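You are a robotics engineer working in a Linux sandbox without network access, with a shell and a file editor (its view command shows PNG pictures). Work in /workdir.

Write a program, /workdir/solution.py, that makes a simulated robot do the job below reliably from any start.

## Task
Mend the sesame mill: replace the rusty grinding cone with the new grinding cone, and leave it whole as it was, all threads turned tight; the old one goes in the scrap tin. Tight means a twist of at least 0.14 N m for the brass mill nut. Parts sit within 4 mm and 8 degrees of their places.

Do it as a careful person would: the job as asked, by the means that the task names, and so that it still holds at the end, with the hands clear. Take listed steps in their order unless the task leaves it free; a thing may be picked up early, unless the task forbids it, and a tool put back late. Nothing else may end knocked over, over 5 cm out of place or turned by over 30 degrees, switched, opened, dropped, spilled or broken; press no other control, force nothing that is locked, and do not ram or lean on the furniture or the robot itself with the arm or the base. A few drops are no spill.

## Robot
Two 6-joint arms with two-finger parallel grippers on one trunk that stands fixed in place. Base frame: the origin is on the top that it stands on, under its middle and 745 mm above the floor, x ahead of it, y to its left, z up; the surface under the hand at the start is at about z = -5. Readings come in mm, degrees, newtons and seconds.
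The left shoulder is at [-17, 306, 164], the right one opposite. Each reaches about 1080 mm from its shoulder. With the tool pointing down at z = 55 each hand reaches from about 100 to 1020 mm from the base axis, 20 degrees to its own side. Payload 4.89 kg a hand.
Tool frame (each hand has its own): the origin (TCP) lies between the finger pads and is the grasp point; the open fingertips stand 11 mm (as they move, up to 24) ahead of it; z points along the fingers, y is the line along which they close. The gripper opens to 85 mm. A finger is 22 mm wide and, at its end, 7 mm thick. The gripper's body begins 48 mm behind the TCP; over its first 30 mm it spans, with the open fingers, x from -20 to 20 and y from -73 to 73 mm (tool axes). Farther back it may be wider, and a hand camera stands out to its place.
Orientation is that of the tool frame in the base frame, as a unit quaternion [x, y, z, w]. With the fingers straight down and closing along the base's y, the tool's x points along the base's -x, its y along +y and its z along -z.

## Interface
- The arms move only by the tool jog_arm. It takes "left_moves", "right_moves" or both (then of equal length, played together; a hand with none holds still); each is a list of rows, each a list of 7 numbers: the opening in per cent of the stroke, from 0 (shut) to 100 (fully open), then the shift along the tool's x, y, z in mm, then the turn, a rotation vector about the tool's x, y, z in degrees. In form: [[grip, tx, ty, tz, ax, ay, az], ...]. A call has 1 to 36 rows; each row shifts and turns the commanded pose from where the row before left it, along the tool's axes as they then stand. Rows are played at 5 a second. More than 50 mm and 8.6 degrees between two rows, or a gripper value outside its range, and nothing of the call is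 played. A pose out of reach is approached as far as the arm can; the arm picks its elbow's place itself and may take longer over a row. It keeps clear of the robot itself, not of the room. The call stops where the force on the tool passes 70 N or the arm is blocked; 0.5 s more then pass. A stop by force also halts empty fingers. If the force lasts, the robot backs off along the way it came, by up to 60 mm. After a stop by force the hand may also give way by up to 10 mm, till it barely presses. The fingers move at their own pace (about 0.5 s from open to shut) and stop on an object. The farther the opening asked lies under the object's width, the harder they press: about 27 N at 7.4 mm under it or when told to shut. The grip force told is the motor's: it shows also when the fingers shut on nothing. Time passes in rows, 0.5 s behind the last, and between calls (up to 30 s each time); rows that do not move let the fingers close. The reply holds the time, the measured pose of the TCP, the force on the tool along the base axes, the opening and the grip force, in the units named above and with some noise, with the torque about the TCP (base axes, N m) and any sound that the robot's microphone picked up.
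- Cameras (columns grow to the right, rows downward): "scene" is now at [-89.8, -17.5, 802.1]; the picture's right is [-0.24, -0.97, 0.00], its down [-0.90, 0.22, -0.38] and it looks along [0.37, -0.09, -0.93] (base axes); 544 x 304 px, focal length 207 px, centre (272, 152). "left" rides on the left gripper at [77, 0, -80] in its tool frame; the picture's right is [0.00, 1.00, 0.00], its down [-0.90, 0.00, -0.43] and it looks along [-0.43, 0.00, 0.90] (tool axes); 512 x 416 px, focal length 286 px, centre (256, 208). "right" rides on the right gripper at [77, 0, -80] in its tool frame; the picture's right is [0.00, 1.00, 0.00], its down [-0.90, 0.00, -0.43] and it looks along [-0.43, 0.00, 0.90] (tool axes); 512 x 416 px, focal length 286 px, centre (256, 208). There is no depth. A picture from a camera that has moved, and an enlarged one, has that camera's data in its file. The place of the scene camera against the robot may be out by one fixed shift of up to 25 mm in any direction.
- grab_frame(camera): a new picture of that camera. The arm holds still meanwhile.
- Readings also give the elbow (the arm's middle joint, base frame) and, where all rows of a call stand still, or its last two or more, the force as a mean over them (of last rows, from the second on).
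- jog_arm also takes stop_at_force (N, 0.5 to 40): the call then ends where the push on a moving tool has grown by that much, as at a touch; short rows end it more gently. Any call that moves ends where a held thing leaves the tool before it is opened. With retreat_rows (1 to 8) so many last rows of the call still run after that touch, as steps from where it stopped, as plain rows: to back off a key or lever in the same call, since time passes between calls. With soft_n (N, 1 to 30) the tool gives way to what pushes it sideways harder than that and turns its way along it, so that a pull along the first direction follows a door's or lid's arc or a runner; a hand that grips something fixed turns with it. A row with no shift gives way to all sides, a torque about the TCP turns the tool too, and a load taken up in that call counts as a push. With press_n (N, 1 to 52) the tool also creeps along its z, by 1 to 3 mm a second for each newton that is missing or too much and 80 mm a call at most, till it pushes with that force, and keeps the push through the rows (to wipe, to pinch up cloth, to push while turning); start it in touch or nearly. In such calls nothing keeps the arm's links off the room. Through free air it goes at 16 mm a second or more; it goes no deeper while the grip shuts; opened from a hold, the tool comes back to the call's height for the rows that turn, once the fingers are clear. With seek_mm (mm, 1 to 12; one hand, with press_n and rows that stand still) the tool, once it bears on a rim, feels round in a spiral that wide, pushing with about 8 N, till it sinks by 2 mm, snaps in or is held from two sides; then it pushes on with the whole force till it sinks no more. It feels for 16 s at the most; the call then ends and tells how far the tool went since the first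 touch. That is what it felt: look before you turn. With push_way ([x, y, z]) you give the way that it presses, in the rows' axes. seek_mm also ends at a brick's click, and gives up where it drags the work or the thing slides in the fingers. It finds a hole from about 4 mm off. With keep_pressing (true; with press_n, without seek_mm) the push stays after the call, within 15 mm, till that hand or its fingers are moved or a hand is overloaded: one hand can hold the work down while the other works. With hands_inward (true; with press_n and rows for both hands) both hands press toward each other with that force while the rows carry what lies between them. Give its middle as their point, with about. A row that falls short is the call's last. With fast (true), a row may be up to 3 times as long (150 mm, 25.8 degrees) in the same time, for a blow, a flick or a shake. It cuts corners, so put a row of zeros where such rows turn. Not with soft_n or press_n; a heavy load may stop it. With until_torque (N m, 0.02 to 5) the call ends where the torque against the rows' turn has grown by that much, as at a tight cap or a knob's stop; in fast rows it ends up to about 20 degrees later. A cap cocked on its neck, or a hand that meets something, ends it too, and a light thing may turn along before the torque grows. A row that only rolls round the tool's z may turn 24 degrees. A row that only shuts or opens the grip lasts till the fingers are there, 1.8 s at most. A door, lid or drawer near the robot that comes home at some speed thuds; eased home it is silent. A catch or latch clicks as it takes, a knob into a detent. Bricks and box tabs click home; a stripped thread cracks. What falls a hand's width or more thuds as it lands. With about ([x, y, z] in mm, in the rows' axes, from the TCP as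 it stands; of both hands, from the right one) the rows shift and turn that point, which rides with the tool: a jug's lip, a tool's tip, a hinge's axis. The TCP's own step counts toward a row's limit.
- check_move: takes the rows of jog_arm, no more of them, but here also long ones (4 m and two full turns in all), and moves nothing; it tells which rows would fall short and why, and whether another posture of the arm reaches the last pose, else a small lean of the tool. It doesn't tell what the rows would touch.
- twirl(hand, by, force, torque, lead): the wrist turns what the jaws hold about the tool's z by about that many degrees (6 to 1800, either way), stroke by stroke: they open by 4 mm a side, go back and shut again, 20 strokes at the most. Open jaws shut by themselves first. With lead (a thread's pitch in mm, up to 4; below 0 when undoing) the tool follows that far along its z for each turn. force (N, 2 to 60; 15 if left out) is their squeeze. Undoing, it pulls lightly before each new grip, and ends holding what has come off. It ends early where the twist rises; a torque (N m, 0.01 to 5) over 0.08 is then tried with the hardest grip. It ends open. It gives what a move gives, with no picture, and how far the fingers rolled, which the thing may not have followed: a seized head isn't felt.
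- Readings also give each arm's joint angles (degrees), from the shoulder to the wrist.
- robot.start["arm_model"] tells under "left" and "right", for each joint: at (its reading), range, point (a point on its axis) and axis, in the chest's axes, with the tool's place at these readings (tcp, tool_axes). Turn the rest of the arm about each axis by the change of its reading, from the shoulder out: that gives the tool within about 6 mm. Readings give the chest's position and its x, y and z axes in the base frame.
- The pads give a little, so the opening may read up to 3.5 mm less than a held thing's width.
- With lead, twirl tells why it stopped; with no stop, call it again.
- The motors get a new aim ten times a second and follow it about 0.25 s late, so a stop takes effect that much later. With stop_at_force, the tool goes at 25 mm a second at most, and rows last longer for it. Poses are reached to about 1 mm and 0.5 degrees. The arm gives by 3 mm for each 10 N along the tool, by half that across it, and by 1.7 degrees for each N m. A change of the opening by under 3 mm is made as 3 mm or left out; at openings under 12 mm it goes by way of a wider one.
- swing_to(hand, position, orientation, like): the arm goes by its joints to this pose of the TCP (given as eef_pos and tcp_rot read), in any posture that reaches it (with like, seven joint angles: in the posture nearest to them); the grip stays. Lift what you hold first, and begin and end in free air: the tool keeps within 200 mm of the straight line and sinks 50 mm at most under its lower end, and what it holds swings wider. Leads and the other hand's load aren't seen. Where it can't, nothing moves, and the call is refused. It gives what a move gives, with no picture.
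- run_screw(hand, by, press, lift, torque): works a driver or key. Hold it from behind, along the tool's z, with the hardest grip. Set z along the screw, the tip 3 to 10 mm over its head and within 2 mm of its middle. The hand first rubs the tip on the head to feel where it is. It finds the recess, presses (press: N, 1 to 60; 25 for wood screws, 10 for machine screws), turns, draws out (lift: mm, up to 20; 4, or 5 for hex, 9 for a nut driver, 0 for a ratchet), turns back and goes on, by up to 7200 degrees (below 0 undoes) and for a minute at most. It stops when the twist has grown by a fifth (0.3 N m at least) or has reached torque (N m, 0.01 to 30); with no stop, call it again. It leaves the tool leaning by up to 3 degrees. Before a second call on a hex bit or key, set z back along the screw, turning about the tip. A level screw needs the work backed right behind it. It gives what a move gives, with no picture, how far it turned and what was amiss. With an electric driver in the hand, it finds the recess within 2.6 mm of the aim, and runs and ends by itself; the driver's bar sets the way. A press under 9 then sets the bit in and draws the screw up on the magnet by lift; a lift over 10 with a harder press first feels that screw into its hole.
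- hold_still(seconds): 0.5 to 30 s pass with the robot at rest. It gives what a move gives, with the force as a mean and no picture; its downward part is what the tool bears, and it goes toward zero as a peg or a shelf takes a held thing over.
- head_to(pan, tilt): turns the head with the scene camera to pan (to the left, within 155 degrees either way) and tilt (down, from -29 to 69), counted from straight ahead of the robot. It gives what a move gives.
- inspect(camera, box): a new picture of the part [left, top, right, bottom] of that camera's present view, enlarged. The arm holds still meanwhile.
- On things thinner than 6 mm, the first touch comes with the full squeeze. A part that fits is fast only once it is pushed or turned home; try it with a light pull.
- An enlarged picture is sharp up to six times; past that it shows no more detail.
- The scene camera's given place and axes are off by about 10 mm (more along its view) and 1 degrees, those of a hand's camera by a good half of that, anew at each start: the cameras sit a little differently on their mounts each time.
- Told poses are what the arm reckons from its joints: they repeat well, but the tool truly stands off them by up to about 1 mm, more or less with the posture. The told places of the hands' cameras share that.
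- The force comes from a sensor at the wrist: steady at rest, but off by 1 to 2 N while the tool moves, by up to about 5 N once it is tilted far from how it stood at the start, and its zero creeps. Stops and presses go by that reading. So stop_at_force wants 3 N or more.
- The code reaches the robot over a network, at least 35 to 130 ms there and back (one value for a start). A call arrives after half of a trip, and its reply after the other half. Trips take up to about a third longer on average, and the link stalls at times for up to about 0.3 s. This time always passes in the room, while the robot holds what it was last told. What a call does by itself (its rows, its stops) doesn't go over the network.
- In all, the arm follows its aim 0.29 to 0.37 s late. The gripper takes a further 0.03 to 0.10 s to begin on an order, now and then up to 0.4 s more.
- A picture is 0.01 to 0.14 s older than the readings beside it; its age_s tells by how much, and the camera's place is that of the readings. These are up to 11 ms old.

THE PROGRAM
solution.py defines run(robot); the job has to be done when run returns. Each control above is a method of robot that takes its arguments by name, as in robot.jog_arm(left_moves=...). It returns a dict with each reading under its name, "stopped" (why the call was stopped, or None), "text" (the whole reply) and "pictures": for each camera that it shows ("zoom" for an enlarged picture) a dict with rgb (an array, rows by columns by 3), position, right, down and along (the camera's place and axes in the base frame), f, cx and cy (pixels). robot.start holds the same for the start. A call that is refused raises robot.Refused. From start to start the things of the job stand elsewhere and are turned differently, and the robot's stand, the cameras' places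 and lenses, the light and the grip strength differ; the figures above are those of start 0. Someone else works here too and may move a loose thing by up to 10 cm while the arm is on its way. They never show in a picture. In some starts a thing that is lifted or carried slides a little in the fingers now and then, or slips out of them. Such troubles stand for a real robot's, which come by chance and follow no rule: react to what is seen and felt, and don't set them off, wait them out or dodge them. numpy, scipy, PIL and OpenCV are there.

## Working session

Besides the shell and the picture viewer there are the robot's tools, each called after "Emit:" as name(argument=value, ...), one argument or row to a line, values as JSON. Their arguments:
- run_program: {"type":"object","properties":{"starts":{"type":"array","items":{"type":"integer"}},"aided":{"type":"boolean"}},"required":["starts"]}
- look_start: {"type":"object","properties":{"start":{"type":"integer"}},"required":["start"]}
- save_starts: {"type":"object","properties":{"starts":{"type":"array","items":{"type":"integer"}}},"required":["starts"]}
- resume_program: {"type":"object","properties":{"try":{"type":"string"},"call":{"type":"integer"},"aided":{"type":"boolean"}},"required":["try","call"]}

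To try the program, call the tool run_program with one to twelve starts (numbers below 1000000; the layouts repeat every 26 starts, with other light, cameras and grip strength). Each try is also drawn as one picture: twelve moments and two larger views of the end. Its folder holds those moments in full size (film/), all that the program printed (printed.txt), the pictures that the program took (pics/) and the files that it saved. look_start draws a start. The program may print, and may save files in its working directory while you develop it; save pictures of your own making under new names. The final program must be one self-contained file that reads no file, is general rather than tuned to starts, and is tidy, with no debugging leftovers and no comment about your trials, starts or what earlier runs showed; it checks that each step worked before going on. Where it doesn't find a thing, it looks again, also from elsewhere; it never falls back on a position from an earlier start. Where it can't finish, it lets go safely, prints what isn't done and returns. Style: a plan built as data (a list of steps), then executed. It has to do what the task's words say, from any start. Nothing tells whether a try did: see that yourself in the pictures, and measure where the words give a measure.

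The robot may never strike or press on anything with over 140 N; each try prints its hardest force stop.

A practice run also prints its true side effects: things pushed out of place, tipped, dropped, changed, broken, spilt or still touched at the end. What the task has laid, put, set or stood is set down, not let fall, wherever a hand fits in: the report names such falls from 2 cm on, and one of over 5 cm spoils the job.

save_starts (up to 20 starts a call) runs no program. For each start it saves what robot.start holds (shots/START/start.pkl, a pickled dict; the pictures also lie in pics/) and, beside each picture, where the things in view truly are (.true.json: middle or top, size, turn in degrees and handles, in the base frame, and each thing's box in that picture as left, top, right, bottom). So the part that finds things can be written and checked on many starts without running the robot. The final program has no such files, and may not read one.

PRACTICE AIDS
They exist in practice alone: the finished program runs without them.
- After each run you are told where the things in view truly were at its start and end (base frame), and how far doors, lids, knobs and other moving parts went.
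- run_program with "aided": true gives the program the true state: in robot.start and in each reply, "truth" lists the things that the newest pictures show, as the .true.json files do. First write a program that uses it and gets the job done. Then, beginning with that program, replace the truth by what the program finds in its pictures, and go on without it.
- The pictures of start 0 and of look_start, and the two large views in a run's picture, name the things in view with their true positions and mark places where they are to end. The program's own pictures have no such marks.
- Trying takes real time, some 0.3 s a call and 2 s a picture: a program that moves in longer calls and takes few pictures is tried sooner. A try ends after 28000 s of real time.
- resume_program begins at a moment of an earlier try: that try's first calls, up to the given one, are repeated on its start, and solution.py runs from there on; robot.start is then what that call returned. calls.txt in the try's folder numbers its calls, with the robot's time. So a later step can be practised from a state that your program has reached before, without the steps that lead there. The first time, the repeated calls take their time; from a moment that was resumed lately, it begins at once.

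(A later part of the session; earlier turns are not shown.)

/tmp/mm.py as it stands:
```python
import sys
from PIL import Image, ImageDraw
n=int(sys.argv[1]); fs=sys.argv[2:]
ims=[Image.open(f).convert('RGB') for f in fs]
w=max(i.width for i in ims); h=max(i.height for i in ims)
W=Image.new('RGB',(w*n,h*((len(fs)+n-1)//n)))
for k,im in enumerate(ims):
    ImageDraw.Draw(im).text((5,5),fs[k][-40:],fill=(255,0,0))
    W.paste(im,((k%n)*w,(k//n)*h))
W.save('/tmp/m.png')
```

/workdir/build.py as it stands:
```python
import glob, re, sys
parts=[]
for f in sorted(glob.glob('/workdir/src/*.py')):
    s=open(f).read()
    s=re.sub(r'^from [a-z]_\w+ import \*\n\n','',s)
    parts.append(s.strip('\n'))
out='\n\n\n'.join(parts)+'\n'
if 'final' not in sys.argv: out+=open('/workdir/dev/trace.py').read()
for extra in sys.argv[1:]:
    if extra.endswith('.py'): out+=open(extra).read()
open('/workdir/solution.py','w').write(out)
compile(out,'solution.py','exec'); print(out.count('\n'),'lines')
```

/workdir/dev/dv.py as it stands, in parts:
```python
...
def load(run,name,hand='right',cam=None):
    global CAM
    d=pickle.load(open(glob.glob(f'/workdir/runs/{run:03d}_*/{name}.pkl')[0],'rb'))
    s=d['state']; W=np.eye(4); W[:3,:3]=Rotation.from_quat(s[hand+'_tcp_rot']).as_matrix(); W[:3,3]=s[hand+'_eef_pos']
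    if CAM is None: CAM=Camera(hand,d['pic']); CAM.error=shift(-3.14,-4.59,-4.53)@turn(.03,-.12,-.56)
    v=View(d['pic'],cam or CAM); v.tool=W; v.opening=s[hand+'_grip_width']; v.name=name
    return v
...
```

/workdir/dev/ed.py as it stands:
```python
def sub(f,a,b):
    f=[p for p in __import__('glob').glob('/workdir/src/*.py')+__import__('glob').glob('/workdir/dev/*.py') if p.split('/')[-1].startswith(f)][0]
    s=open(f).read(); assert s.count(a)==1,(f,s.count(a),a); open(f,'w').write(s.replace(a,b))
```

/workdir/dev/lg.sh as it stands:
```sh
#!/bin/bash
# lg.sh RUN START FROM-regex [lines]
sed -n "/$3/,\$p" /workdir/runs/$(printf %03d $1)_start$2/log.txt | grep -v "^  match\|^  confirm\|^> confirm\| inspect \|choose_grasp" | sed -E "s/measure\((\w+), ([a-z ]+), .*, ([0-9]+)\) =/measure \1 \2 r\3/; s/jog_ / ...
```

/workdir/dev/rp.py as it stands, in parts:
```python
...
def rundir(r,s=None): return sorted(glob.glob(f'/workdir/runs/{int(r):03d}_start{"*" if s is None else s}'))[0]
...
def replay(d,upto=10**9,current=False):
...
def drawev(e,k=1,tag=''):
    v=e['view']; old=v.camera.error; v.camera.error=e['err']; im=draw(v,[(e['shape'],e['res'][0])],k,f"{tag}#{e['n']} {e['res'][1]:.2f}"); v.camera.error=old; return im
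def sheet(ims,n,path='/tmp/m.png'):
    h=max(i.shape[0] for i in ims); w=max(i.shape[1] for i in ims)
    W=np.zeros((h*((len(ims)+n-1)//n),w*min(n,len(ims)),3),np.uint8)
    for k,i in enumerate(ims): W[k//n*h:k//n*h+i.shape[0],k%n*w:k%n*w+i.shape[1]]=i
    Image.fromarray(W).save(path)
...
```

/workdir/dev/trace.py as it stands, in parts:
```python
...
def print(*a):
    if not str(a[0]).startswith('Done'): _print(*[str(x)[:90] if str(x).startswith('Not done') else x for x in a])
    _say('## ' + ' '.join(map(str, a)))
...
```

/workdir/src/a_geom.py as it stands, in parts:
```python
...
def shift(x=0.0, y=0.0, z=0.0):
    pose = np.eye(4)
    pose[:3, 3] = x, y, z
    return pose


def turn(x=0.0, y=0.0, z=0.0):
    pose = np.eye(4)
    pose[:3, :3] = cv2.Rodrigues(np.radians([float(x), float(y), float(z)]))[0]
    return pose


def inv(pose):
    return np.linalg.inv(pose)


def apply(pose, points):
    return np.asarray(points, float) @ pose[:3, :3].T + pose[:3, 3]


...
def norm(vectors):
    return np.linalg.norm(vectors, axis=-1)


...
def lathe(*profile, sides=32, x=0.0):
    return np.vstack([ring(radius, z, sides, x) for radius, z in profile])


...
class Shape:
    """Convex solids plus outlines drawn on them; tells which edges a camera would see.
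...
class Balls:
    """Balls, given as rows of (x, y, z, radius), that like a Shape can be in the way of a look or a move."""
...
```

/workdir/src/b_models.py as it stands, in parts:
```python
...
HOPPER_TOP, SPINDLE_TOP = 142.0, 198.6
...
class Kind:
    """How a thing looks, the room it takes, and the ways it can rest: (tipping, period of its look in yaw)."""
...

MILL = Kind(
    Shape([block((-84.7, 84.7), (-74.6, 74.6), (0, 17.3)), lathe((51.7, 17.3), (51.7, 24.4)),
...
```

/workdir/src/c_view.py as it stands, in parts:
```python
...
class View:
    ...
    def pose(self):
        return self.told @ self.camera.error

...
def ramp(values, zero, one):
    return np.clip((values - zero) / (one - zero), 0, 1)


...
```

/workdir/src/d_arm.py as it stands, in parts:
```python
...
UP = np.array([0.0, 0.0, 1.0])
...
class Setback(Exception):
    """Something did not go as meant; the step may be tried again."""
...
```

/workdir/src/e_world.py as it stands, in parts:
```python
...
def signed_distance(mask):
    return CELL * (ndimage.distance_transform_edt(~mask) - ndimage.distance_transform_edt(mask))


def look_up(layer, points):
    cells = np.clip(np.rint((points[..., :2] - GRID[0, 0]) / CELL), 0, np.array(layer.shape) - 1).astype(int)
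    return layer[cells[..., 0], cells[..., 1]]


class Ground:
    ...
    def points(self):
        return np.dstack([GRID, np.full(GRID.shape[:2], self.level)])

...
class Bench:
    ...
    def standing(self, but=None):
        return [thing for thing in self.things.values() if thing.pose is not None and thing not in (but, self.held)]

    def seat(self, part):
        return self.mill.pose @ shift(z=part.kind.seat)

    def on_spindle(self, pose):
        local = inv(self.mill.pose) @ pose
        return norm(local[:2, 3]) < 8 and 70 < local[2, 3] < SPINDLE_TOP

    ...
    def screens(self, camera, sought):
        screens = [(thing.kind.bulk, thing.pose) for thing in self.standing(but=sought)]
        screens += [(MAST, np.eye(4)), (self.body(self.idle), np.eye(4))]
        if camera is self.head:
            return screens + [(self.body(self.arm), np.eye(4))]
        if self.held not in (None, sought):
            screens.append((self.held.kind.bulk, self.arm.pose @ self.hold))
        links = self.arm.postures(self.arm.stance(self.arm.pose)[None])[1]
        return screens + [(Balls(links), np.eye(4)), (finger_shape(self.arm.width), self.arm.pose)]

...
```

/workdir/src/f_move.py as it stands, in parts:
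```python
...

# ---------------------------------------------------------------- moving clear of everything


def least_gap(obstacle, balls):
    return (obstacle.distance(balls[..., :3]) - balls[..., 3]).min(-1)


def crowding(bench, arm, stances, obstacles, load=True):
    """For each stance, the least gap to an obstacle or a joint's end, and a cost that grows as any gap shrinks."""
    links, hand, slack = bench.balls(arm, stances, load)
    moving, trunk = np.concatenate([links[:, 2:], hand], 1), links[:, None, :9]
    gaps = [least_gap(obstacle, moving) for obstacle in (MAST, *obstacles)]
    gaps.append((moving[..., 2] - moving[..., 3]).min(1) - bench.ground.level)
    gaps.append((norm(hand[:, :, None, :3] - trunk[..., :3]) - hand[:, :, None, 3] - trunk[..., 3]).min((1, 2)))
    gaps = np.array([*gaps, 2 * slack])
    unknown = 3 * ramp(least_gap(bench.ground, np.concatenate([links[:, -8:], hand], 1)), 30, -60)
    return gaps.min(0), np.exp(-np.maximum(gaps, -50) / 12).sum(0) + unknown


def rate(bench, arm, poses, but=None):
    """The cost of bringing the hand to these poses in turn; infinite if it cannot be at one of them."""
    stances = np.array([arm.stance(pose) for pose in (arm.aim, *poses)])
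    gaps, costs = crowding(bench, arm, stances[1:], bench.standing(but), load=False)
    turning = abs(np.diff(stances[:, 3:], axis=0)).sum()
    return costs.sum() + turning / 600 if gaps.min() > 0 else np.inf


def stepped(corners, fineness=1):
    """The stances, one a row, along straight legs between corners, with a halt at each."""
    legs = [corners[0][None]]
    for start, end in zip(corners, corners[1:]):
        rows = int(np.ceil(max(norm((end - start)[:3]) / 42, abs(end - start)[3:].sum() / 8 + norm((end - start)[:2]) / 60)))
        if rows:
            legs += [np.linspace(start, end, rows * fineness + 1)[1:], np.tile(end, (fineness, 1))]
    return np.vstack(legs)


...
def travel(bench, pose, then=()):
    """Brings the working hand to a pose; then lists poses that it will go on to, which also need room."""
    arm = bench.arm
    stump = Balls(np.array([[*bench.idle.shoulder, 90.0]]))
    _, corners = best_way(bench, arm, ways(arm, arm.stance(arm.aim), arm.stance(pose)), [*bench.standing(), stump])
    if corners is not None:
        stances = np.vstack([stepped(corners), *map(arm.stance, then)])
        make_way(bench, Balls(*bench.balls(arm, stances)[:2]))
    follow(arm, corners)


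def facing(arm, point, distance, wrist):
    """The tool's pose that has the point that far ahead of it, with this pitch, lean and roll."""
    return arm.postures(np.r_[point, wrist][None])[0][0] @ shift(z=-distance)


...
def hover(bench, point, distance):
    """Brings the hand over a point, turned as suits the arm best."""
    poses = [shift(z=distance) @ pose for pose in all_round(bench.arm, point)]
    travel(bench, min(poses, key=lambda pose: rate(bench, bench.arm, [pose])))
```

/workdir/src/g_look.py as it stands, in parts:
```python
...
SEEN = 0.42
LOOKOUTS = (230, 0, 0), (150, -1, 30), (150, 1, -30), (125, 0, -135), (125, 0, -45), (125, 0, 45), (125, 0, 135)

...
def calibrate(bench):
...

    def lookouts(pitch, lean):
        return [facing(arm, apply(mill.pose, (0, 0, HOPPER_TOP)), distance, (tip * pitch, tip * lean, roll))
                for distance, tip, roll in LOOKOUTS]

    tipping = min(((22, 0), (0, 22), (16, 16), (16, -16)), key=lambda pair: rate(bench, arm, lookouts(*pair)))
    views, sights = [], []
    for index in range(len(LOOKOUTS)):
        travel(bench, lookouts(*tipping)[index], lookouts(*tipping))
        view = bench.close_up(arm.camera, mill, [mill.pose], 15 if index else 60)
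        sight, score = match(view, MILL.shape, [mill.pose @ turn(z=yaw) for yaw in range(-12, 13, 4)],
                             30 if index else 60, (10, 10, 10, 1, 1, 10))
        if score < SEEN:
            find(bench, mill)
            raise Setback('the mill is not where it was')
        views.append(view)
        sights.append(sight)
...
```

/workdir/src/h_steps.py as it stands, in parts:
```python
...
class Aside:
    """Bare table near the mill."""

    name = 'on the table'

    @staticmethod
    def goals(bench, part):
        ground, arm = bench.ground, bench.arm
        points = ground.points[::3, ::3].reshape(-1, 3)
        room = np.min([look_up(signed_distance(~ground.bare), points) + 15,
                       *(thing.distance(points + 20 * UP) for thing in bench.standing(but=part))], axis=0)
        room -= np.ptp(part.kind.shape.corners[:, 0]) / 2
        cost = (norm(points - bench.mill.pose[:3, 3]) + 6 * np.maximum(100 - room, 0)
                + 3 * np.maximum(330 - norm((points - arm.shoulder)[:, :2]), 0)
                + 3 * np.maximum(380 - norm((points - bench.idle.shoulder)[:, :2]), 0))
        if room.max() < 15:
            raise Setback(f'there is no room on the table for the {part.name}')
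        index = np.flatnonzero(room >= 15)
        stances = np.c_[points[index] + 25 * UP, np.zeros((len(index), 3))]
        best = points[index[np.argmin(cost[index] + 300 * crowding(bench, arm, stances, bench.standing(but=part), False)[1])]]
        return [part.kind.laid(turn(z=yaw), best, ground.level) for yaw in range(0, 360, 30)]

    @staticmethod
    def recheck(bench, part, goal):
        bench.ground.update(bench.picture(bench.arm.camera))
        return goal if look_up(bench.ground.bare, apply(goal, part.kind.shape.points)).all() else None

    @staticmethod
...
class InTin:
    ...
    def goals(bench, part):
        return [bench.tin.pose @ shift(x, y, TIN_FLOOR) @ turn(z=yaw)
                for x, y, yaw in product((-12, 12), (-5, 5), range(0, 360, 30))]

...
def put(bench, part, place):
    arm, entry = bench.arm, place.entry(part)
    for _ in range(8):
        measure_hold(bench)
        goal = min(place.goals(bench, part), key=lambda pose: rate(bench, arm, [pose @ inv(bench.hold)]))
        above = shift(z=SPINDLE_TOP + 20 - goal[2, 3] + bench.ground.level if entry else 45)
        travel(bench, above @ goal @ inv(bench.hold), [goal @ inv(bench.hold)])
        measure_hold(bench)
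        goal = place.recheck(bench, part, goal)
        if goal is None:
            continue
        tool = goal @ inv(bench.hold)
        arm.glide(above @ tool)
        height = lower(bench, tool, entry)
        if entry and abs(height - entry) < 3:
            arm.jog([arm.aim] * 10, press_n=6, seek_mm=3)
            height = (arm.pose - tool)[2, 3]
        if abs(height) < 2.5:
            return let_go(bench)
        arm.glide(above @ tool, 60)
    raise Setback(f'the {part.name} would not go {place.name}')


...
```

```bash
cd /workdir && for s in 3 5 6 8 9 10 11 12; do echo "== $s $(grep -m1 calibrate runs/017_start$s/log.txt | cut -c22-) $(grep -m1 measure_hold runs/017_start$s/log.txt | cut -c24-) | $(grep 'lower(' runs/017_start$s/log.txt | sed 's/.*= //' | tr '\n' ' ')"; done; dev/lg.sh 17 0 "Done: find" 8 260; echo; dev/lg.sh 17 10 "put(new cone" 9 230; echo; dev/lg.sh 17 11 "put(new cone" 200 | grep -A8 "let_go" | head -9;  dev/lg.sh 17 12 "put(new cone" 200 | grep -A8 "let_go" | head -9; grep -B6 -A3 -m1 "left the tool" runs/017_start5/log.txt | cut -c1-150
```

```text
== 3 err [-3.87  2.61 -0.42] [-0.55  0.2   0.12] mill (180.39 -115.44 -3.34 y131.2 t0.0)  hold [-0.09  0.13 30.35] rv [ 0.2  -0.01] | 0.33 
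== 5 err [ 9.79  0.38 -5.69] [-0.16  0.44 -0.29] mill (205.99 40.15 -9.94 y-71.9 t0.0)  hold [ 0.2  -0.08 30.14] rv [0.11 0.29] | 0.08 -0.52 -0.49 6.48 -0.70 -0.80 0.56 
== 6 err [ 0.67  0.37 -6.6 ] [ 0.47 -0.15 -0.46] mill (187.59 80.69 -1.20 y-162.8 t0.0)  hold [-0.74 -0.02 29.92] rv [0.09 0.25] | 0.11 -0.56 -0.07 0.01 -0.68 0.06 
== 8 err [4.26 3.77 3.55] [-0.17  0.23 -0.17] mill (211.79 136.35 -6.66 y-116.8 t0.0)  hold [-0.57  0.21 30.35] rv [0.12 0.1 ] | -0.22 -1.13 -0.11 115.04 -0.00 -1.38 0.42 
== 9 err [  3.01   6.27 -12.85] [-0.14  0.48  0.6 ] mill (234.06 130.09 -6.46 y-107.2 t0.0)  hold [ 0.13 -0.02 29.42] rv [ 0.02 -0.2 ] | -0.04 -0.64 -0.16 -0.38 -0.74 0.26 
== 10 err [-0.2  -1.19 -5.56] [-0.25 -0.63  0.32] mill (159.03 126.61 -2.46 y-114.5 t0.0)  hold [ 0.32 -0.28 30.07] rv [ 0.24 -0.14] | 0.12 -0.29 -0.09 115.80 
== 11 err [ 0.93 -1.5  -0.28] [ 0.07 -0.53  0.05] mill (209.34 181.62 -5.72 y-55.5 t0.0)  hold [ 1.51 -0.09 29.55] rv [-0.24 -0.53] | 2.18 -0.15 -0.10 0.45 
== 12 err [ 3.02 -1.67  8.35] [-0.37 -0.18  0.46] mill (177.28 147.94 -3.91 y-64.6 t0.0)  hold [ 0.75 -0.27 29.52] rv [0.35 0.16] | 0.54 0.20 0.07 0.05 
## Done: find the mill,the scrap tin and the new cone.
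 measure scene mill r45 [(240.63 -243.18 -5.35 y88.1 t0.0),0.68]
> travel((240.47 -243.14 367.00 y-167.6 t180.0)
 #13 t10.8 r4 g100  [240.3,-243.3,366.9] F[-0.5,0.5,0.5] M[-0.05,-0.09,0.0] w85.2 f0.0 r0.1  
> travel((189.01 -268.14 275.90 y155.4 t158.0)
 #15 t12.9 r9 g100  [230.7,-248.0,346.4] F[-0.7,0.2,0.7] M[-0.03,-0.12,0.0] w85.2 f0.0 r6.3 STOP stopped in row 4 (right hand): the arm was blocked (upper arm on something outside)
 TRUE scrap tin ([290.0,25.0,10.0],53.0,0)
## Setback: stopped in row 4 (right hand): the arm was blocked (upper arm on something outside)

> put(new cone,on the mill)
 measure_hold() = None hold [ -0.05  -0.66 110.88] rv [-0.13  0.25]
> travel((159.56 126.86 327.02 y65.8 t179.7)
 #151 t259.5 r35 g0  [162.7,123.2,325.5] F[0.2,-0.3,-1.8] M[0.08,0.03,0.0] w17.5 f34.8 r-175.1  ['right hand out of reach,approached as far as the arm can: row 34 (row 34: joint 6 at its end (1 is at the shoulder); short by 5.0 mm
 TRUE new grinding cone ([163.0,123.0,266.0],-30.0,0)
 measure_hold() = None hold [ -0.11   0.09 110.36] rv [0.09 0.08]
 measure right mill r12 [(158.97 126.27 -2.46 y-114.5 t0.0),0.74]
 #154 t261.2 r1 g0  [160.7,124.2,325.9] F[0.5,-0.2,-2.0] M[0.05,0.07,0.0] w17.5 f34.4 r-175.3  ['right hand out of reach,approached as far as the arm can: row 1 (row 1: joint 6 at its end (1 is at the shoulder); short by 3.0 mm an
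 TRUE new grinding cone ([162.0,124.0,266.0],-29.0,0)

> let_go()
 #190 t292.8 r2 g40  [209.1,181.3,191.6] F[-0.3,-0.3,1.3] M[0.05,-0.05,0.02] w34.0 f0.0 r28.6  
 #191 t294.1 r3 g40  [209.2,181.5,244.5] F[-0.1,-0.4,0.5] M[0.04,-0.02,0.0] w34.4 f0.0 r28.6  
 measure right mill r12 [(209.61 181.30 -5.72 y-55.5 t0.0),0.72]
 measure right new cone r4 [(209.31 180.45 74.17 y-56.1 t0.0),0.32]
 #194 grab_frame {'camera': 'right'} 
 measure right new cone r25 [(173.29 165.66 31.99 y35.4 t110.4),0.08]
 measure right new cone r25 [(158.02 65.58 24.18 y173.5 t101.1),0.09]
 measure right new cone r25 [(488.97 306.37 -5.72 y24.6 t0.0),0.08]
> let_go()
 #178 t269.8 r2 g40  [177.7,148.0,189.3] F[-0.3,0.6,1.0] M[-0.07,-0.05,0.01] w33.1 f0.0 r39.4  
 TRUE new grinding cone ([177.0,148.0,130.0],116.0,0)
 #179 t271.0 r3 g40  [177.5,148.6,242.8] F[0.0,0.2,0.4] M[-0.03,0.01,-0.01] w33.1 f0.1 r39.5  
 measure right mill r12 [(177.36 147.86 -3.91 y-64.0 t0.0),0.70]
 measure right new cone r4 [(176.70 147.26 79.26 y-64.6 t0.0),0.32]
 #182 grab_frame {'camera': 'right'} 
 measure right new cone r25 [(140.42 134.05 27.46 y15.1 t102.7),0.09]
 measure right new cone r25 [(271.51 -59.86 32.13 y11.6 t108.4),0.07]
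          TRUE new grinding cone ([351.0, -101.0, 85.0], -176.0, 0)
> put(new cone, on the mill)
     #154 inspect {'camera': 'right', 'box': [138, 151, 341, 316]} 
  match(., [(350.41 -101.63 34.76 y3.8 t0.0) ..9], 6, [5 ..6], (350.10 -101.60 145.20 y-86.0 t179.8)) = [(350.32 -101.30 34.53 y4.0 t0.2), 0.81]
  measure_hold() = None hold [ -0.29   0.08 110.67] rv [ 0.03 -0.32]
> travel((205.78 41.00 319.32 y-162.3 t179.7), [(205.78 41.00 183.73 y-162.3 t179.7)])
     #155 t235.2 jog_ r30 g0  [350.4, -100.8, 379.0] F[0.0, 0.9, -1.8] M[-0.13, 0.0, 0.0] w0.0 f19.8 r-64.3 STOP stopped in row 7 (right hand): the he
          TRUE new grinding cone ([353.0, -101.0, 41.0], -176.0, 0)
## Setback: stopped in row 7 (right hand): the held thing left the tool; the commanded pose is now the measured one.
> recover()
```

```bash
cd /workdir && python - <<'E'
import sys; sys.path.insert(0,'dev')
from rp import *
ims=[]
for s,n in ((11,193),(12,181)):
    ns,b,ev,views=replay(rundir(17,s),n); ims.append(drawev(ev[-1],1,str(s)))
ims.append(np.dstack([ev[-1]['view'].hues['steel']*255]*3).astype(np.uint8))
ns,b,ev,views=replay(rundir(17,3),125)
vs=[v for v in views.values() if v.f<320 and v.camera.name!='scene']
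ims+=[vs[-1].rgb]
g=b.ground
im=np.dstack([g.bare*200,(g.room<0)*200,0*g.room]).astype(np.uint8)[::-1,::-1]
ims.append(cv2.resize(im,None,fx=1.5,fy=1.5)); ims.append(views[1].rgb[:,:512])
sheet(ims,3)
E
dev/lg.sh 17 3 "put(crank" 60 | grep travel | head -6
```

```text
> travel((270.06 68.09 68.83 y89.7 t178.3)
> travel((269.66 67.10 68.09 y89.8 t177.2)
> travel((270.10 66.59 68.42 y89.8 t177.2)
> travel((270.10 66.67 68.43 y89.8 t177.1)
> travel((270.47 67.17 68.17 y89.8 t177.1)
> travel((270.21 67.04 68.38 y89.8 t177.1)
```

View /tmp/m.png

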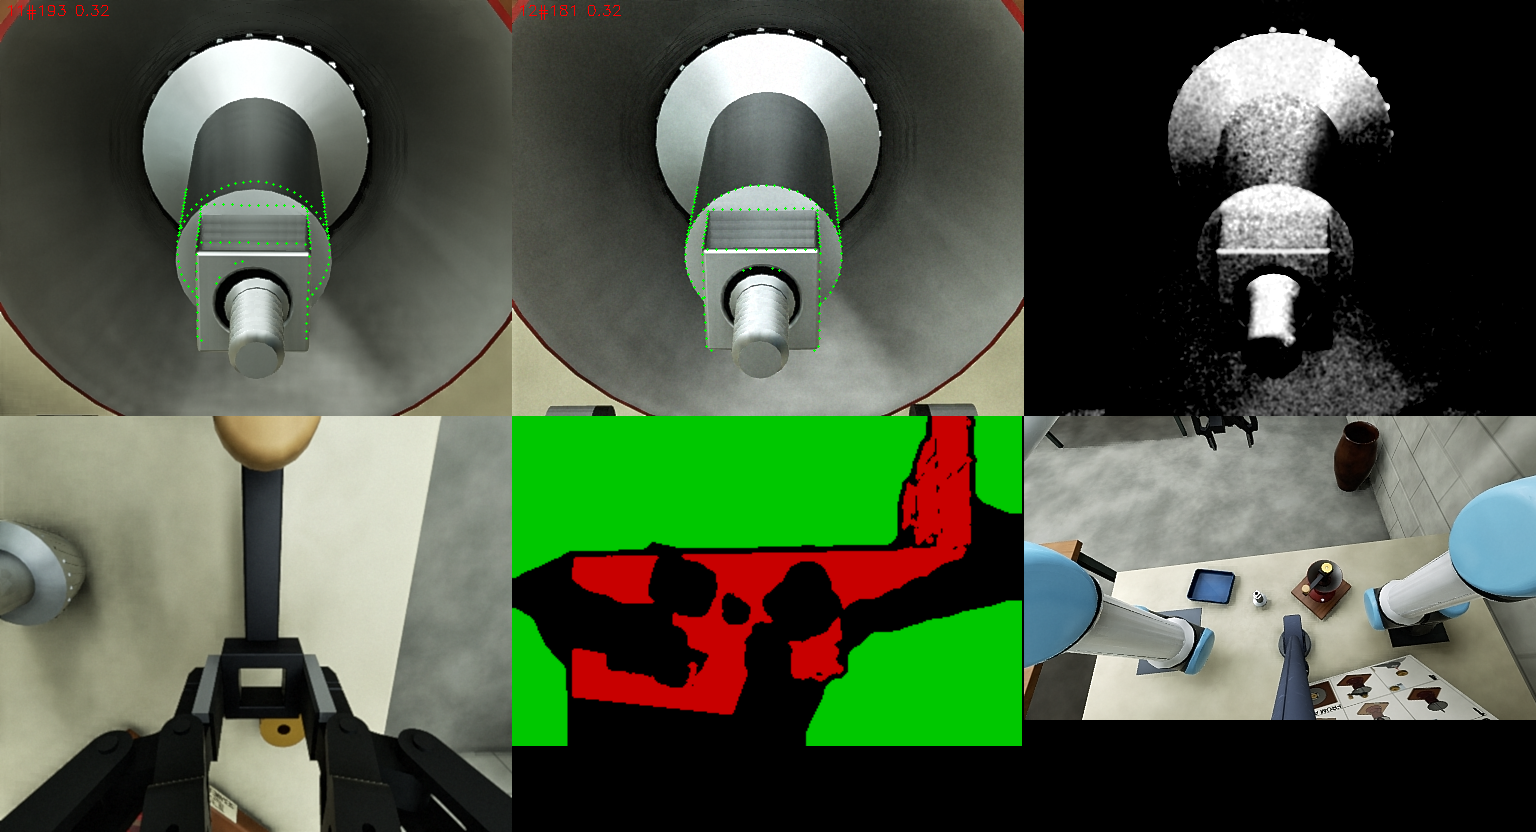

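```bash
cd /workdir && python - <<'E'
import sys; sys.path.insert(0,'dev')
from rp import *
rec=pickle.load(open(rundir(17,0)+'/rec.pkl','rb'))
for n in (0,13,15): print(rec[n][2]['right_elbow'],rec[n][2]['right_joint angles'])
print(rec[15][2]['text'][-400:])
E
ls runs/017_start0/film; python /tmp/mm.py 2 $(ls runs/017_start0/film/* | tail -2)
```

```text
[-217.1, -354.0, 480.1] [-12.0, -42.0, 0.0, 97.6, 55.6, 89.9, -12.0]
[-198.0, -469.0, 499.2] [12.3, -38.1, 0.0, 111.7, 73.7, 90.0, 0.1]
[-229.0, -471.0, 471.9] [11.5, -43.6, 0.0, 117.5, 78.2, 89.8, 6.3]
180.0]
the right upper arm leant on something, up to 90 N
chest position: [-0.1, 0.1, 163.8]
chest axes: [[1.0, -0.0002, -0.0001], [0.0002, 1.0, 0.0001], [0.0001, -0.0001, 1.0]]
head pan, tilt: [-14.0, 67.8]
hardest press of base, trunk or arm so far: 90 N
stops so far: 1
stopped in row 4 (right hand): the arm was blocked (upper arm on something outside); the commanded pose is now the measured one
00_0s.png
01_0s.png
02_0s.png
03_2s.png
04_2s.png
05_8s.png
06_8s.png
07_15s.png
08_21s.png
09_27s.png
10_27s.png
11_27s.png
```

View /tmp/m.png

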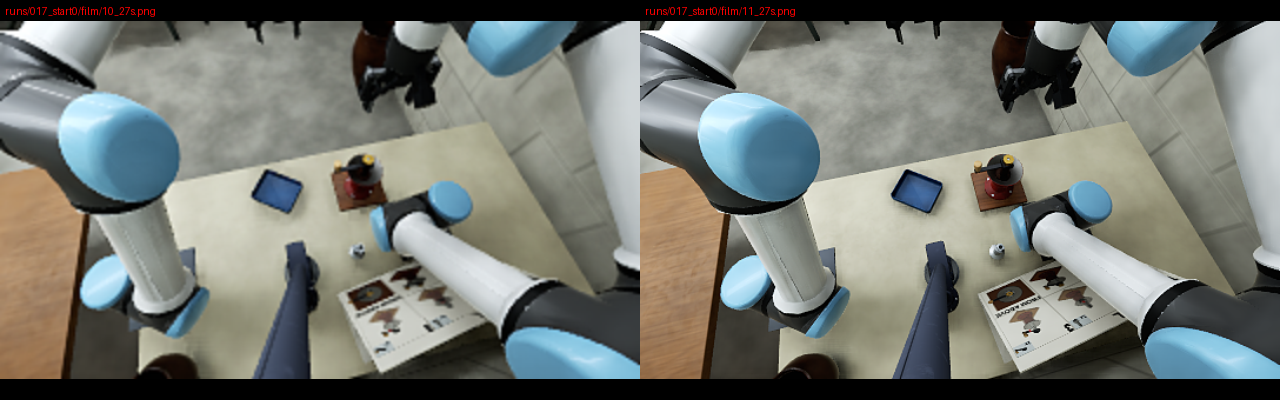

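```bash
cd /workdir && python - <<'E'
import sys; sys.path.insert(0,'dev')
from ed import sub
sub('f_','''    unknown = 3 * ramp(least_gap(bench.ground, np.concatenate([links[:, -8:], hand], 1)), 30, -60)
    return gaps.min(0), np.exp(-np.maximum(gaps, -50) / 12).sum(0) + unknown
''','''    unknown = ramp(least_gap(bench.ground, np.concatenate([links[:, -8:], hand], 1)), 30, -60)
    behind = np.maximum(REAR - (moving[..., 0] - moving[..., 3]).min(1), 0) / 40
    return gaps.min(0), np.exp(-np.maximum(gaps, -50) / 12).sum(0) + 3 * unknown + 3 * behind ** 2
''')
sub('f_','''everything

''','''everything

REAR = -250.0

''')
sub('f_','''    """For each stance, the least gap to an obstacle or a joint's end, and a cost that grows as any gap shrinks."""
''','''    """For each stance, the least gap to an obstacle or a joint's end, and a cost.

    The cost grows as any gap shrinks, and where the arm enters room that the cameras have not seen to be free.
    """
''')
sub('f_','''    gaps, costs = crowding(bench, arm, stances[1:], bench.standing(but), load=False)
''','''    gaps, costs = crowding(bench, arm, stances[1:], bench.obstacles(but), load=False)
''')
sub('f_','if gaps.min() > 0 else np.inf','if gaps.min() > -3 else np.inf')
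sub('f_','''def stepped(''','''def cheapest(options, cost, purpose):
    costs = [cost(option) for option in options]
    if min(costs) == np.inf:
        raise Setback(f'the hand has no room to {purpose}')
    return options[int(np.argmin(costs))]


def stepped(''')
sub('f_','''    stump = Balls(np.array([[*bench.idle.shoulder, 90.0]]))
''','')
sub('f_','[*bench.standing(), stump])','bench.obstacles())')
sub('f_','travel(bench, min(poses, key=lambda pose: rate(bench, bench.arm, [pose])))',"travel(bench, cheapest(poses, lambda pose: rate(bench, bench.arm, [pose]), 'look'))")
sub('e_','''    def seat(self''','''    def obstacles(self, but=None):
        """What the working arm has to go round: the things, and that much of the idle arm as cannot make way."""
        stump = [np.r_[self.idle.shoulder + height * UP, 90] for height in (0, 130, 260)]
        return [*self.standing(but), Balls(*stump)]

    def seat(self''')
sub('e_','''        screens = [(thing.kind.bulk, thing.pose) for thing in self.standing(but=sought)]
''','''        mounted = sought and sought.pose is not None and self.on_spindle(sought.pose)
        screens = [(SPINDLE if mounted and thing is self.mill else thing.kind.bulk, thing.pose)
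                   for thing in self.standing(but=sought)]
''')
sub('b_','''MILL = Kind(''','''SPINDLE = Shape(screens=[lathe((4.5, 183), (4.5, SPINDLE_TOP), sides=8)])
MILL = Kind(''')
sub('g_','''    def lookouts(pitch, lean):
        return [facing(arm, apply(mill.pose, (0, 0, HOPPER_TOP)), distance, (tip * pitch, tip * lean, roll))
                for distance, tip, roll in LOOKOUTS]

    tipping = min(((22, 0), (0, 22), (16, 16), (16, -16)), key=lambda pair: rate(bench, arm, lookouts(*pair)))
''','''    def lookouts(side):
        return [facing(arm, apply(mill.pose, (0, 0, HOPPER_TOP)), distance, apply(turn(z=side), wrist))
                for distance, wrist in LOOKOUTS]

    side = cheapest(range(0, 360, 30), lambda side: rate(bench, arm, lookouts(side)), 'look at the mill')
''')
sub('g_','lookouts(*tipping)[index], lookouts(*tipping))','lookouts(side)[index], lookouts(side))')
sub('g_','LOOKOUTS = (230, 0, 0), (150, -1, 30), (150, 1, -30), (125, 0, -135), (125, 0, -45), (125, 0, 45), (125, 0, 135)',
 'LOOKOUTS = [(190, (0, 0, 0)), (150, (22, 0, 30)), (150, (-6, 22, -30)), *((125, (0, 0, roll)) for roll in (-135, -45, 45, 135))]')
s=open('src/h_steps.py').read()
i=s.index('        ground, arm = bench.ground, bench.arm'); j=s.index('    @staticmethod\n    def recheck')
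s=s[:i]+'''        ground, arm = bench.ground, bench.arm
        edge = signed_distance(~ground.bare)
        gap = np.min([thing.distance(ground.points + 15 * UP) for thing in bench.standing(but=part)], axis=0)
        room = np.where((edge > 20) & (gap > 30), np.minimum(edge + 20, gap), -np.inf)
        spots = ground.points[::3, ::3][room[::3, ::3] > 0]
        spots = spots[norm(spots - bench.mill.pose[:3, 3]) < 550]
        if not len(spots):
            raise Setback(f'there is no room on the table for the {part.name}')
        stances = np.c_[spots + 25 * UP, np.zeros((len(spots), 3))]
        cost = (norm(spots - bench.mill.pose[:3, 3]) + 300 * crowding(bench, arm, stances, bench.obstacles(part), False)[1]
                + sum(3 * np.maximum(330 - norm((spots - side.shoulder)[:, :2]), 0) for side in (arm, bench.idle)))
        options = []
        for yaw in range(0, 360, 30):
            length = np.linspace(0, part.kind.shape.corners[:, 0].max() - 15, 5)
            least = look_up(room, spots[:, None] + np.outer(length, turn(z=yaw)[:3, 0])).min(1)
            total = cost + 6 * np.maximum(100 - least, 0)
            options.append((total.min(), shift(*spots[total.argmin()]) @ turn(z=yaw)))
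        return [pose for total, pose in options if total <= min(option[0] for option in options) + 60]

'''+s[j:]
s=s.replace('''        return goal if look_up(bench.ground.bare, apply(goal, part.kind.shape.points)).all() else None
''','''        return goal if look_up(bench.ground.bare, apply(goal, 0.9 * part.kind.shape.points)).mean() > 0.9 else None
''').replace('''        goal = min(place.goals(bench, part), key=lambda pose: rate(bench, arm, [pose @ inv(bench.hold)]))
''','''        goal = cheapest(place.goals(bench, part), lambda pose: rate(bench, arm, [pose @ inv(bench.hold)]),
                        f'set the {part.name} down')
''')
open('src/h_steps.py','w').write(s)
from rp import *
for s in (7,0):
    ns,b,ev,views=replay(rundir(17,s),12 if s==0 else 13,True)
    print(s,b.arm.name)
E
python build.py; grep -n "#1[2-5] \|Setback" runs/017_start7/log.txt | cut -c1-150 | head
```

```text
7 right
0 right
1582 lines
35:     #12 inspect {'camera': 'scene', 'box': [139, 92, 305, 185]} 
39:     #13 t13.4 jog_ l19 g100  [53.3, 162.1, 579.1] F[-0.1, 0.3, -0.1] M[0.01, 0.0, 0.0] w85.1 f0.2 r0.7  
40:     #14 t16.4 jog_ r11 g100  [206.7, 222.1, 366.7] F[0.3, 0.4, -0.2] M[-0.06, 0.04, 0.01] w85.1 f0.1 r-0.1  
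41:     #15 inspect {'camera': 'right', 'box': [104, 0, 416, 253]} 
44:## Setback: the left arm cannot get out of the way.
55:## Setback: the left arm cannot get out of the way.
65:## Setback: the left arm cannot get out of the way.
```

Emit:
run_program(
  starts=[0,3,7,10,11,13,14,15,16,18,19,20],
  aided=true,
)

```text
start 0: the program ran to its end; ended at 546 s after 324 calls; force stops 0; side effects: none; picture: runs/018_start0/film.png
truly, at the start (base frame, mm): sesame mill middle [238.0, -258.0, 95.0], turned 89.0 degrees; new grinding cone middle [17.0, -183.0, 45.0], turned -70.0 degrees; mill crank middle [240.0, -215.0, 183.0], turned 89.0 degrees; brass mill nut middle [238.0, -258.0, 187.0], turned 89.0 degrees; rusty grinding cone middle [238.0, -258.0, 129.0], turned 89.0 degrees; scrap tin top [290.0, 25.0, -1.0], turned 53.0 degrees
truly, at the end (base frame, mm): sesame mill middle [238.0, -258.0, 95.0], turned 89.0 degrees; new grinding cone middle [238.0, -258.0, 129.0], turned 179.0 degrees; mill crank middle [240.0, -215.0, 183.0], turned 89.0 degrees; brass mill nut middle [238.0, -258.0, 187.0], turned 56.0 degrees; rusty grinding cone middle [294.0, 38.0, 49.0], turned 114.0 degrees; scrap tin top [290.0, 25.0, -1.0], turned 53.0 degrees
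The nut is tight: 0.47 N m.
calls 324 cpu 27

start 3: the program ran to its end; ended at 226 s after 146 calls; force stops 0; side effects: mill cone worn was dropped, not set down; picture: runs/018_start3/film.png
truly, at the start (base frame, mm): sesame mill middle [180.0, -116.0, 96.0], turned 131.0 degrees; new grinding cone middle [158.0, 108.0, 47.0], turned -138.0 degrees; mill crank middle [152.0, -83.0, 185.0], turned 131.0 degrees; brass mill nut middle [180.0, -116.0, 189.0], turned 131.0 degrees; rusty grinding cone middle [180.0, -116.0, 130.0], turned 131.0 degrees; scrap tin top [234.0, 286.0, 1.0], turned 78.0 degrees
truly, at the end (base frame, mm): sesame mill middle [180.0, -116.0, 96.0], turned 131.0 degrees; new grinding cone middle [155.0, 101.0, 47.0], turned -138.0 degrees; mill crank middle [279.0, -241.0, 19.0], turned -150.0 degrees; brass mill nut middle [271.0, 65.0, 5.0], turned 96.0 degrees; rusty grinding cone middle [173.0, 172.0, 16.0], turned 158.0 degrees; scrap tin top [235.0, 289.0, 1.0], turned 78.0 degrees; scrap tin middle [235.0, 289.0, 12.0], turned 78.0 degrees
Setback: stopped in row 16 (right hand): the held thing left the tool; the commanded pose is now the measured one.
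Setback: there is no room for the hand at the rusty cone.
Setback: there is no room for the hand at the rusty cone.
Not done: put the rusty cone in the scrap tin; fit the new cone; fit the crank; set the nu
calls 146 cpu 17

start 7: the program ran to its end; ended at 102 s after 60 calls; force stops 0; side effects: none; picture: runs/018_start7/film.png
truly, at the start (base frame, mm): sesame mill middle [206.0, 224.0, 92.0], turned -145.0 degrees; new grinding cone middle [191.0, -120.0, 42.0], turned 10.0 degrees; mill crank middle [171.0, 198.0, 180.0], turned -145.0 degrees; brass mill nut middle [206.0, 224.0, 184.0], turned -145.0 degrees; rusty grinding cone middle [206.0, 224.0, 125.0], turned -145.0 degrees; scrap tin top [48.0, -158.0, -4.0], turned -64.0 degrees; sesame mill leaflet middle [444.0, 242.0, 125.0], turned -95.0 degrees
truly, at the end (base frame, mm): sesame mill middle [206.0, 224.0, 92.0], turned -145.0 degrees; new grinding cone middle [191.0, -120.0, 42.0], turned 10.0 degrees; mill crank middle [171.0, 198.0, 180.0], turned -145.0 degrees; brass mill nut middle [206.0, 224.0, 184.0], turned -145.0 degrees; rusty grinding cone middle [206.0, 224.0, 125.0], turned -145.0 degrees; scrap tin top [48.0, -158.0, -4.0], turned -64.0 degrees; sesame mill leaflet middle [444.0, 242.0, 125.0], turned -95.0 degrees
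Setback: the left hand fell short of its goal.
Setback: the left hand fell short of its goal.
Setback: the left hand fell short of its goal.
Not done: measure the mill; unscrew the nut and lay it aside; lift off the crank and lay i
calls 60 cpu 16

start 10: the program ran to its end; ended at 521 s after 313 calls; force stops 0; side effects: none; picture: runs/018_start10/film.png
truly, at the start (base frame, mm): sesame mill middle [160.0, 127.0, 98.0], turned -115.0 degrees; new grinding cone middle [312.0, -80.0, 48.0], turned 105.0 degrees; mill crank middle [142.0, 87.0, 186.0], turned -115.0 degrees; brass mill nut middle [160.0, 127.0, 190.0], turned -115.0 degrees; rusty grinding cone middle [160.0, 127.0, 131.0], turned -115.0 degrees; scrap tin top [82.0, -166.0, 2.0], turned -66.0 degrees; sesame mill leaflet middle [424.0, 219.0, 131.0], turned -83.0 degrees
truly, at the end (base frame, mm): sesame mill middle [160.0, 127.0, 98.0], turned -115.0 degrees; new grinding cone middle [160.0, 127.0, 131.0], turned 156.0 degrees; mill crank middle [142.0, 87.0, 186.0], turned -114.0 degrees; brass mill nut middle [160.0, 127.0, 190.0], turned -144.0 degrees; rusty grinding cone middle [82.0, -153.0, 52.0], turned -126.0 degrees; sesame mill leaflet middle [424.0, 219.0, 131.0], turned -83.0 degrees
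The nut is tight: 0.22 N m.
calls 313 cpu 27

start 11: the program ran to its end; ended at 487 s after 310 calls; force stops 0; side effects: none; picture: runs/018_start11/film.png
truly, at the start (base frame, mm): sesame mill middle [209.0, 183.0, 94.0], turned -55.0 degrees; new grinding cone middle [275.0, -48.0, 45.0], turned -98.0 degrees; mill crank middle [234.0, 147.0, 182.0], turned -55.0 degrees; brass mill nut middle [209.0, 183.0, 187.0], turned -55.0 degrees; rusty grinding cone middle [209.0, 183.0, 128.0], turned -55.0 degrees; scrap tin top [89.0, -185.0, -1.0], turned -108.0 degrees; sesame mill leaflet middle [486.0, 365.0, 127.0], turned -93.0 degrees
truly, at the end (base frame, mm): sesame mill middle [209.0, 183.0, 94.0], turned -55.0 degrees; new grinding cone middle [209.0, 183.0, 128.0], turned -55.0 degrees; mill crank middle [234.0, 147.0, 182.0], turned -55.0 degrees; brass mill nut middle [209.0, 183.0, 187.0], turned -38.0 degrees; rusty grinding cone middle [89.0, -172.0, 49.0], turned -78.0 degrees; sesame mill leaflet middle [486.0, 365.0, 127.0], turned -93.0 degrees
The nut is tight: 0.22 N m.
calls 310 cpu 26

start 13: the program ran to its end; ended at 523 s after 330 calls; force stops 0; side effects: none; picture: runs/018_start13/film.png
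truly, at the start (base frame, mm): sesame mill middle [183.0, 64.0, 91.0], turned -67.0 degrees; new grinding cone middle [145.0, -153.0, 42.0], turned 37.0 degrees; mill crank middle [199.0, 24.0, 179.0], turned -67.0 degrees; brass mill nut middle [183.0, 64.0, 184.0], turned -67.0 degrees; rusty grinding cone middle [183.0, 64.0, 125.0], turned -67.0 degrees; scrap tin top [7.0, -191.0, -4.0], turned -66.0 degrees; sesame mill leaflet middle [437.0, 222.0, 124.0], turned -85.0 degrees; shed crock middle [509.0, -538.0, 68.0], turned -87.0 degrees
truly, at the end (base frame, mm): sesame mill middle [183.0, 64.0, 91.0], turned -67.0 degrees; new grinding cone middle [183.0, 64.0, 125.0], turned 21.0 degrees; mill crank middle [199.0, 24.0, 179.0], turned -69.0 degrees; brass mill nut middle [183.0, 64.0, 184.0], turned -44.0 degrees; rusty grinding cone middle [8.0, -179.0, 46.0], turned -66.0 degrees; sesame mill leaflet middle [433.0, 226.0, 124.0], turned -85.0 degrees
The nut is tight: 0.25 N m.
calls 330 cpu 29

start 14: the program ran to its end; ended at 486 s after 303 calls; force stops 0; side effects: none; picture: runs/018_start14/film.png
truly, at the start (base frame, mm): sesame mill middle [244.0, 197.0, 92.0], turned -142.0 degrees; new grinding cone middle [181.0, -67.0, 42.0], turned 144.0 degrees; mill crank middle [210.0, 170.0, 180.0], turned -142.0 degrees; brass mill nut middle [244.0, 197.0, 184.0], turned -142.0 degrees; rusty grinding cone middle [244.0, 197.0, 125.0], turned -142.0 degrees; scrap tin top [19.0, -154.0, -4.0], turned -80.0 degrees; sesame mill leaflet middle [500.0, 195.0, 125.0], turned -92.0 degrees
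truly, at the end (base frame, mm): sesame mill middle [244.0, 197.0, 92.0], turned -142.0 degrees; new grinding cone middle [244.0, 196.0, 125.0], turned 128.0 degrees; mill crank middle [210.0, 170.0, 180.0], turned -142.0 degrees; brass mill nut middle [244.0, 197.0, 184.0], turned -115.0 degrees; rusty grinding cone middle [21.0, -141.0, 46.0], turned -140.0 degrees; sesame mill leaflet middle [500.0, 195.0, 125.0], turned -92.0 degrees
The nut is tight: 0.23 N m.
calls 303 cpu 26

start 15: the program ran to its end; ended at 303 s after 186 calls; force stops 0; side effects: none; picture: runs/018_start15/film.png
truly, at the start (base frame, mm): sesame mill middle [220.0, 219.0, 95.0], turned -74.0 degrees; new grinding cone middle [193.0, -51.0, 46.0], turned 108.0 degrees; mill crank middle [232.0, 177.0, 184.0], turned -74.0 degrees; brass mill nut middle [220.0, 219.0, 188.0], turned -74.0 degrees; rusty grinding cone middle [220.0, 219.0, 129.0], turned -74.0 degrees; scrap tin top [94.0, -205.0, 0.0], turned -73.0 degrees
truly, at the end (base frame, mm): sesame mill middle [221.0, 220.0, 95.0], turned -75.0 degrees; new grinding cone middle [81.0, -67.0, 15.0], turned 100.0 degrees; mill crank middle [473.0, 43.0, 18.0], turned -120.0 degrees; brass mill nut middle [345.0, 50.0, 4.0], turned -83.0 degrees; rusty grinding cone middle [96.0, -193.0, 50.0], turned -73.0 degrees; scrap tin top [94.0, -205.0, 0.0], turned -73.0 degrees; scrap tin middle [94.0, -205.0, 11.0], turned -73.0 degrees
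Setback: the views of the mill do not agree.
Setback: stopped in row 5 (right hand): the held thing left the tool; the commanded pose is now the measured one.
Setback: there is no room for the hand at the new cone.
Setback: there is no room for the hand at the new cone.
Not done: fit the new cone; fit the crank; set the nut on the spindle; turn the nut tight;
calls 186 cpu 31

start 16: the program ran to its end; ended at 497 s after 308 calls; force stops 0; side effects: none; picture: runs/018_start16/film.png
truly, at the start (base frame, mm): sesame mill middle [169.0, -155.0, 98.0], turned 134.0 degrees; new grinding cone middle [189.0, 32.0, 49.0], turned 143.0 degrees; mill crank middle [139.0, -124.0, 186.0], turned 134.0 degrees; brass mill nut middle [169.0, -155.0, 191.0], turned 134.0 degrees; rusty grinding cone middle [169.0, -155.0, 132.0], turned 134.0 degrees; scrap tin top [309.0, 270.0, 3.0], turned 87.0 degrees
truly, at the end (base frame, mm): sesame mill middle [169.0, -156.0, 98.0], turned 134.0 degrees; new grinding cone middle [169.0, -155.0, 132.0], turned 133.0 degrees; mill crank middle [139.0, -124.0, 186.0], turned 133.0 degrees; brass mill nut middle [169.0, -156.0, 191.0], turned 69.0 degrees; rusty grinding cone middle [313.0, 258.0, 53.0], turned 147.0 degrees; scrap tin top [309.0, 270.0, 3.0], turned 87.0 degrees
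The nut is tight: 0.24 N m.
calls 308 cpu 25

start 18: the program ran to its end; ended at 484 s after 301 calls; force stops 0; side effects: none; picture: runs/018_start18/film.png
truly, at the start (base frame, mm): sesame mill middle [221.0, 100.0, 92.0], turned -42.0 degrees; new grinding cone middle [230.0, -133.0, 42.0], turned 147.0 degrees; mill crank middle [253.0, 71.0, 180.0], turned -42.0 degrees; brass mill nut middle [221.0, 100.0, 184.0], turned -42.0 degrees; rusty grinding cone middle [221.0, 100.0, 125.0], turned -42.0 degrees; scrap tin top [188.0, -275.0, -4.0], turned -79.0 degrees; sesame mill leaflet middle [539.0, 247.0, 125.0], turned -95.0 degrees; shed crock middle [538.0, -539.0, 68.0], turned -93.0 degrees
truly, at the end (base frame, mm): sesame mill middle [221.0, 100.0, 92.0], turned -42.0 degrees; new grinding cone middle [221.0, 101.0, 126.0], turned 138.0 degrees; mill crank middle [254.0, 72.0, 180.0], turned -42.0 degrees; brass mill nut middle [221.0, 100.0, 184.0], turned -63.0 degrees; rusty grinding cone middle [191.0, -262.0, 46.0], turned 42.0 degrees; scrap tin top [188.0, -275.0, -4.0], turned -79.0 degrees; sesame mill leaflet middle [539.0, 247.0, 125.0], turned -95.0 degrees
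The nut is tight: 0.23 N m.
calls 301 cpu 25

start 19: the program ran to its end; ended at 528 s after 322 calls; force stops 0; side effects: none; picture: runs/018_start19/film.png
truly, at the start (base frame, mm): sesame mill middle [197.0, 173.0, 99.0], turned -107.0 degrees; new grinding cone middle [367.0, -109.0, 50.0], turned 111.0 degrees; mill crank middle [185.0, 132.0, 187.0], turned -107.0 degrees; brass mill nut middle [197.0, 173.0, 192.0], turned -107.0 degrees; rusty grinding cone middle [197.0, 173.0, 133.0], turned -107.0 degrees; scrap tin top [78.0, -154.0, 4.0], turned -68.0 degrees; sesame mill leaflet middle [458.0, 269.0, 132.0], turned -73.0 degrees
truly, at the end (base frame, mm): sesame mill middle [197.0, 173.0, 99.0], turned -107.0 degrees; new grinding cone middle [197.0, 173.0, 133.0], turned 164.0 degrees; mill crank middle [185.0, 131.0, 187.0], turned -106.0 degrees; brass mill nut middle [197.0, 173.0, 192.0], turned -88.0 degrees; rusty grinding cone middle [79.0, -141.0, 54.0], turned -129.0 degrees; sesame mill leaflet middle [458.0, 269.0, 132.0], turned -73.0 degrees
The nut is tight: 0.54 N m.
calls 322 cpu 26

start 20: the program ran to its end; ended at 566 s after 352 calls; force stops 0; side effects: none; picture: runs/018_start20/film.png
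truly, at the start (base frame, mm): sesame mill middle [203.0, 141.0, 99.0], turned -73.0 degrees; new grinding cone middle [272.0, -17.0, 49.0], turned 125.0 degrees; mill crank middle [216.0, 99.0, 187.0], turned -73.0 degrees; brass mill nut middle [203.0, 141.0, 191.0], turned -73.0 degrees; rusty grinding cone middle [203.0, 141.0, 132.0], turned -73.0 degrees; scrap tin top [150.0, -84.0, 3.0], turned -91.0 degrees; sesame mill leaflet middle [446.0, 400.0, 132.0], turned -99.0 degrees
truly, at the end (base frame, mm): sesame mill middle [203.0, 141.0, 99.0], turned -73.0 degrees; new grinding cone middle [204.0, 141.0, 132.0], turned 107.0 degrees; mill crank middle [217.0, 99.0, 187.0], turned -73.0 degrees; brass mill nut middle [203.0, 141.0, 191.0], turned -48.0 degrees; rusty grinding cone middle [155.0, -94.0, 53.0], turned -91.0 degrees; scrap tin top [150.0, -84.0, 3.0], turned -91.0 degrees; scrap tin middle [150.0, -84.0, 14.0], turned -91.0 degrees
Setback: the views of the mill do not agree.
The nut is tight: 0.24 N m.
calls 352 cpu 29
```

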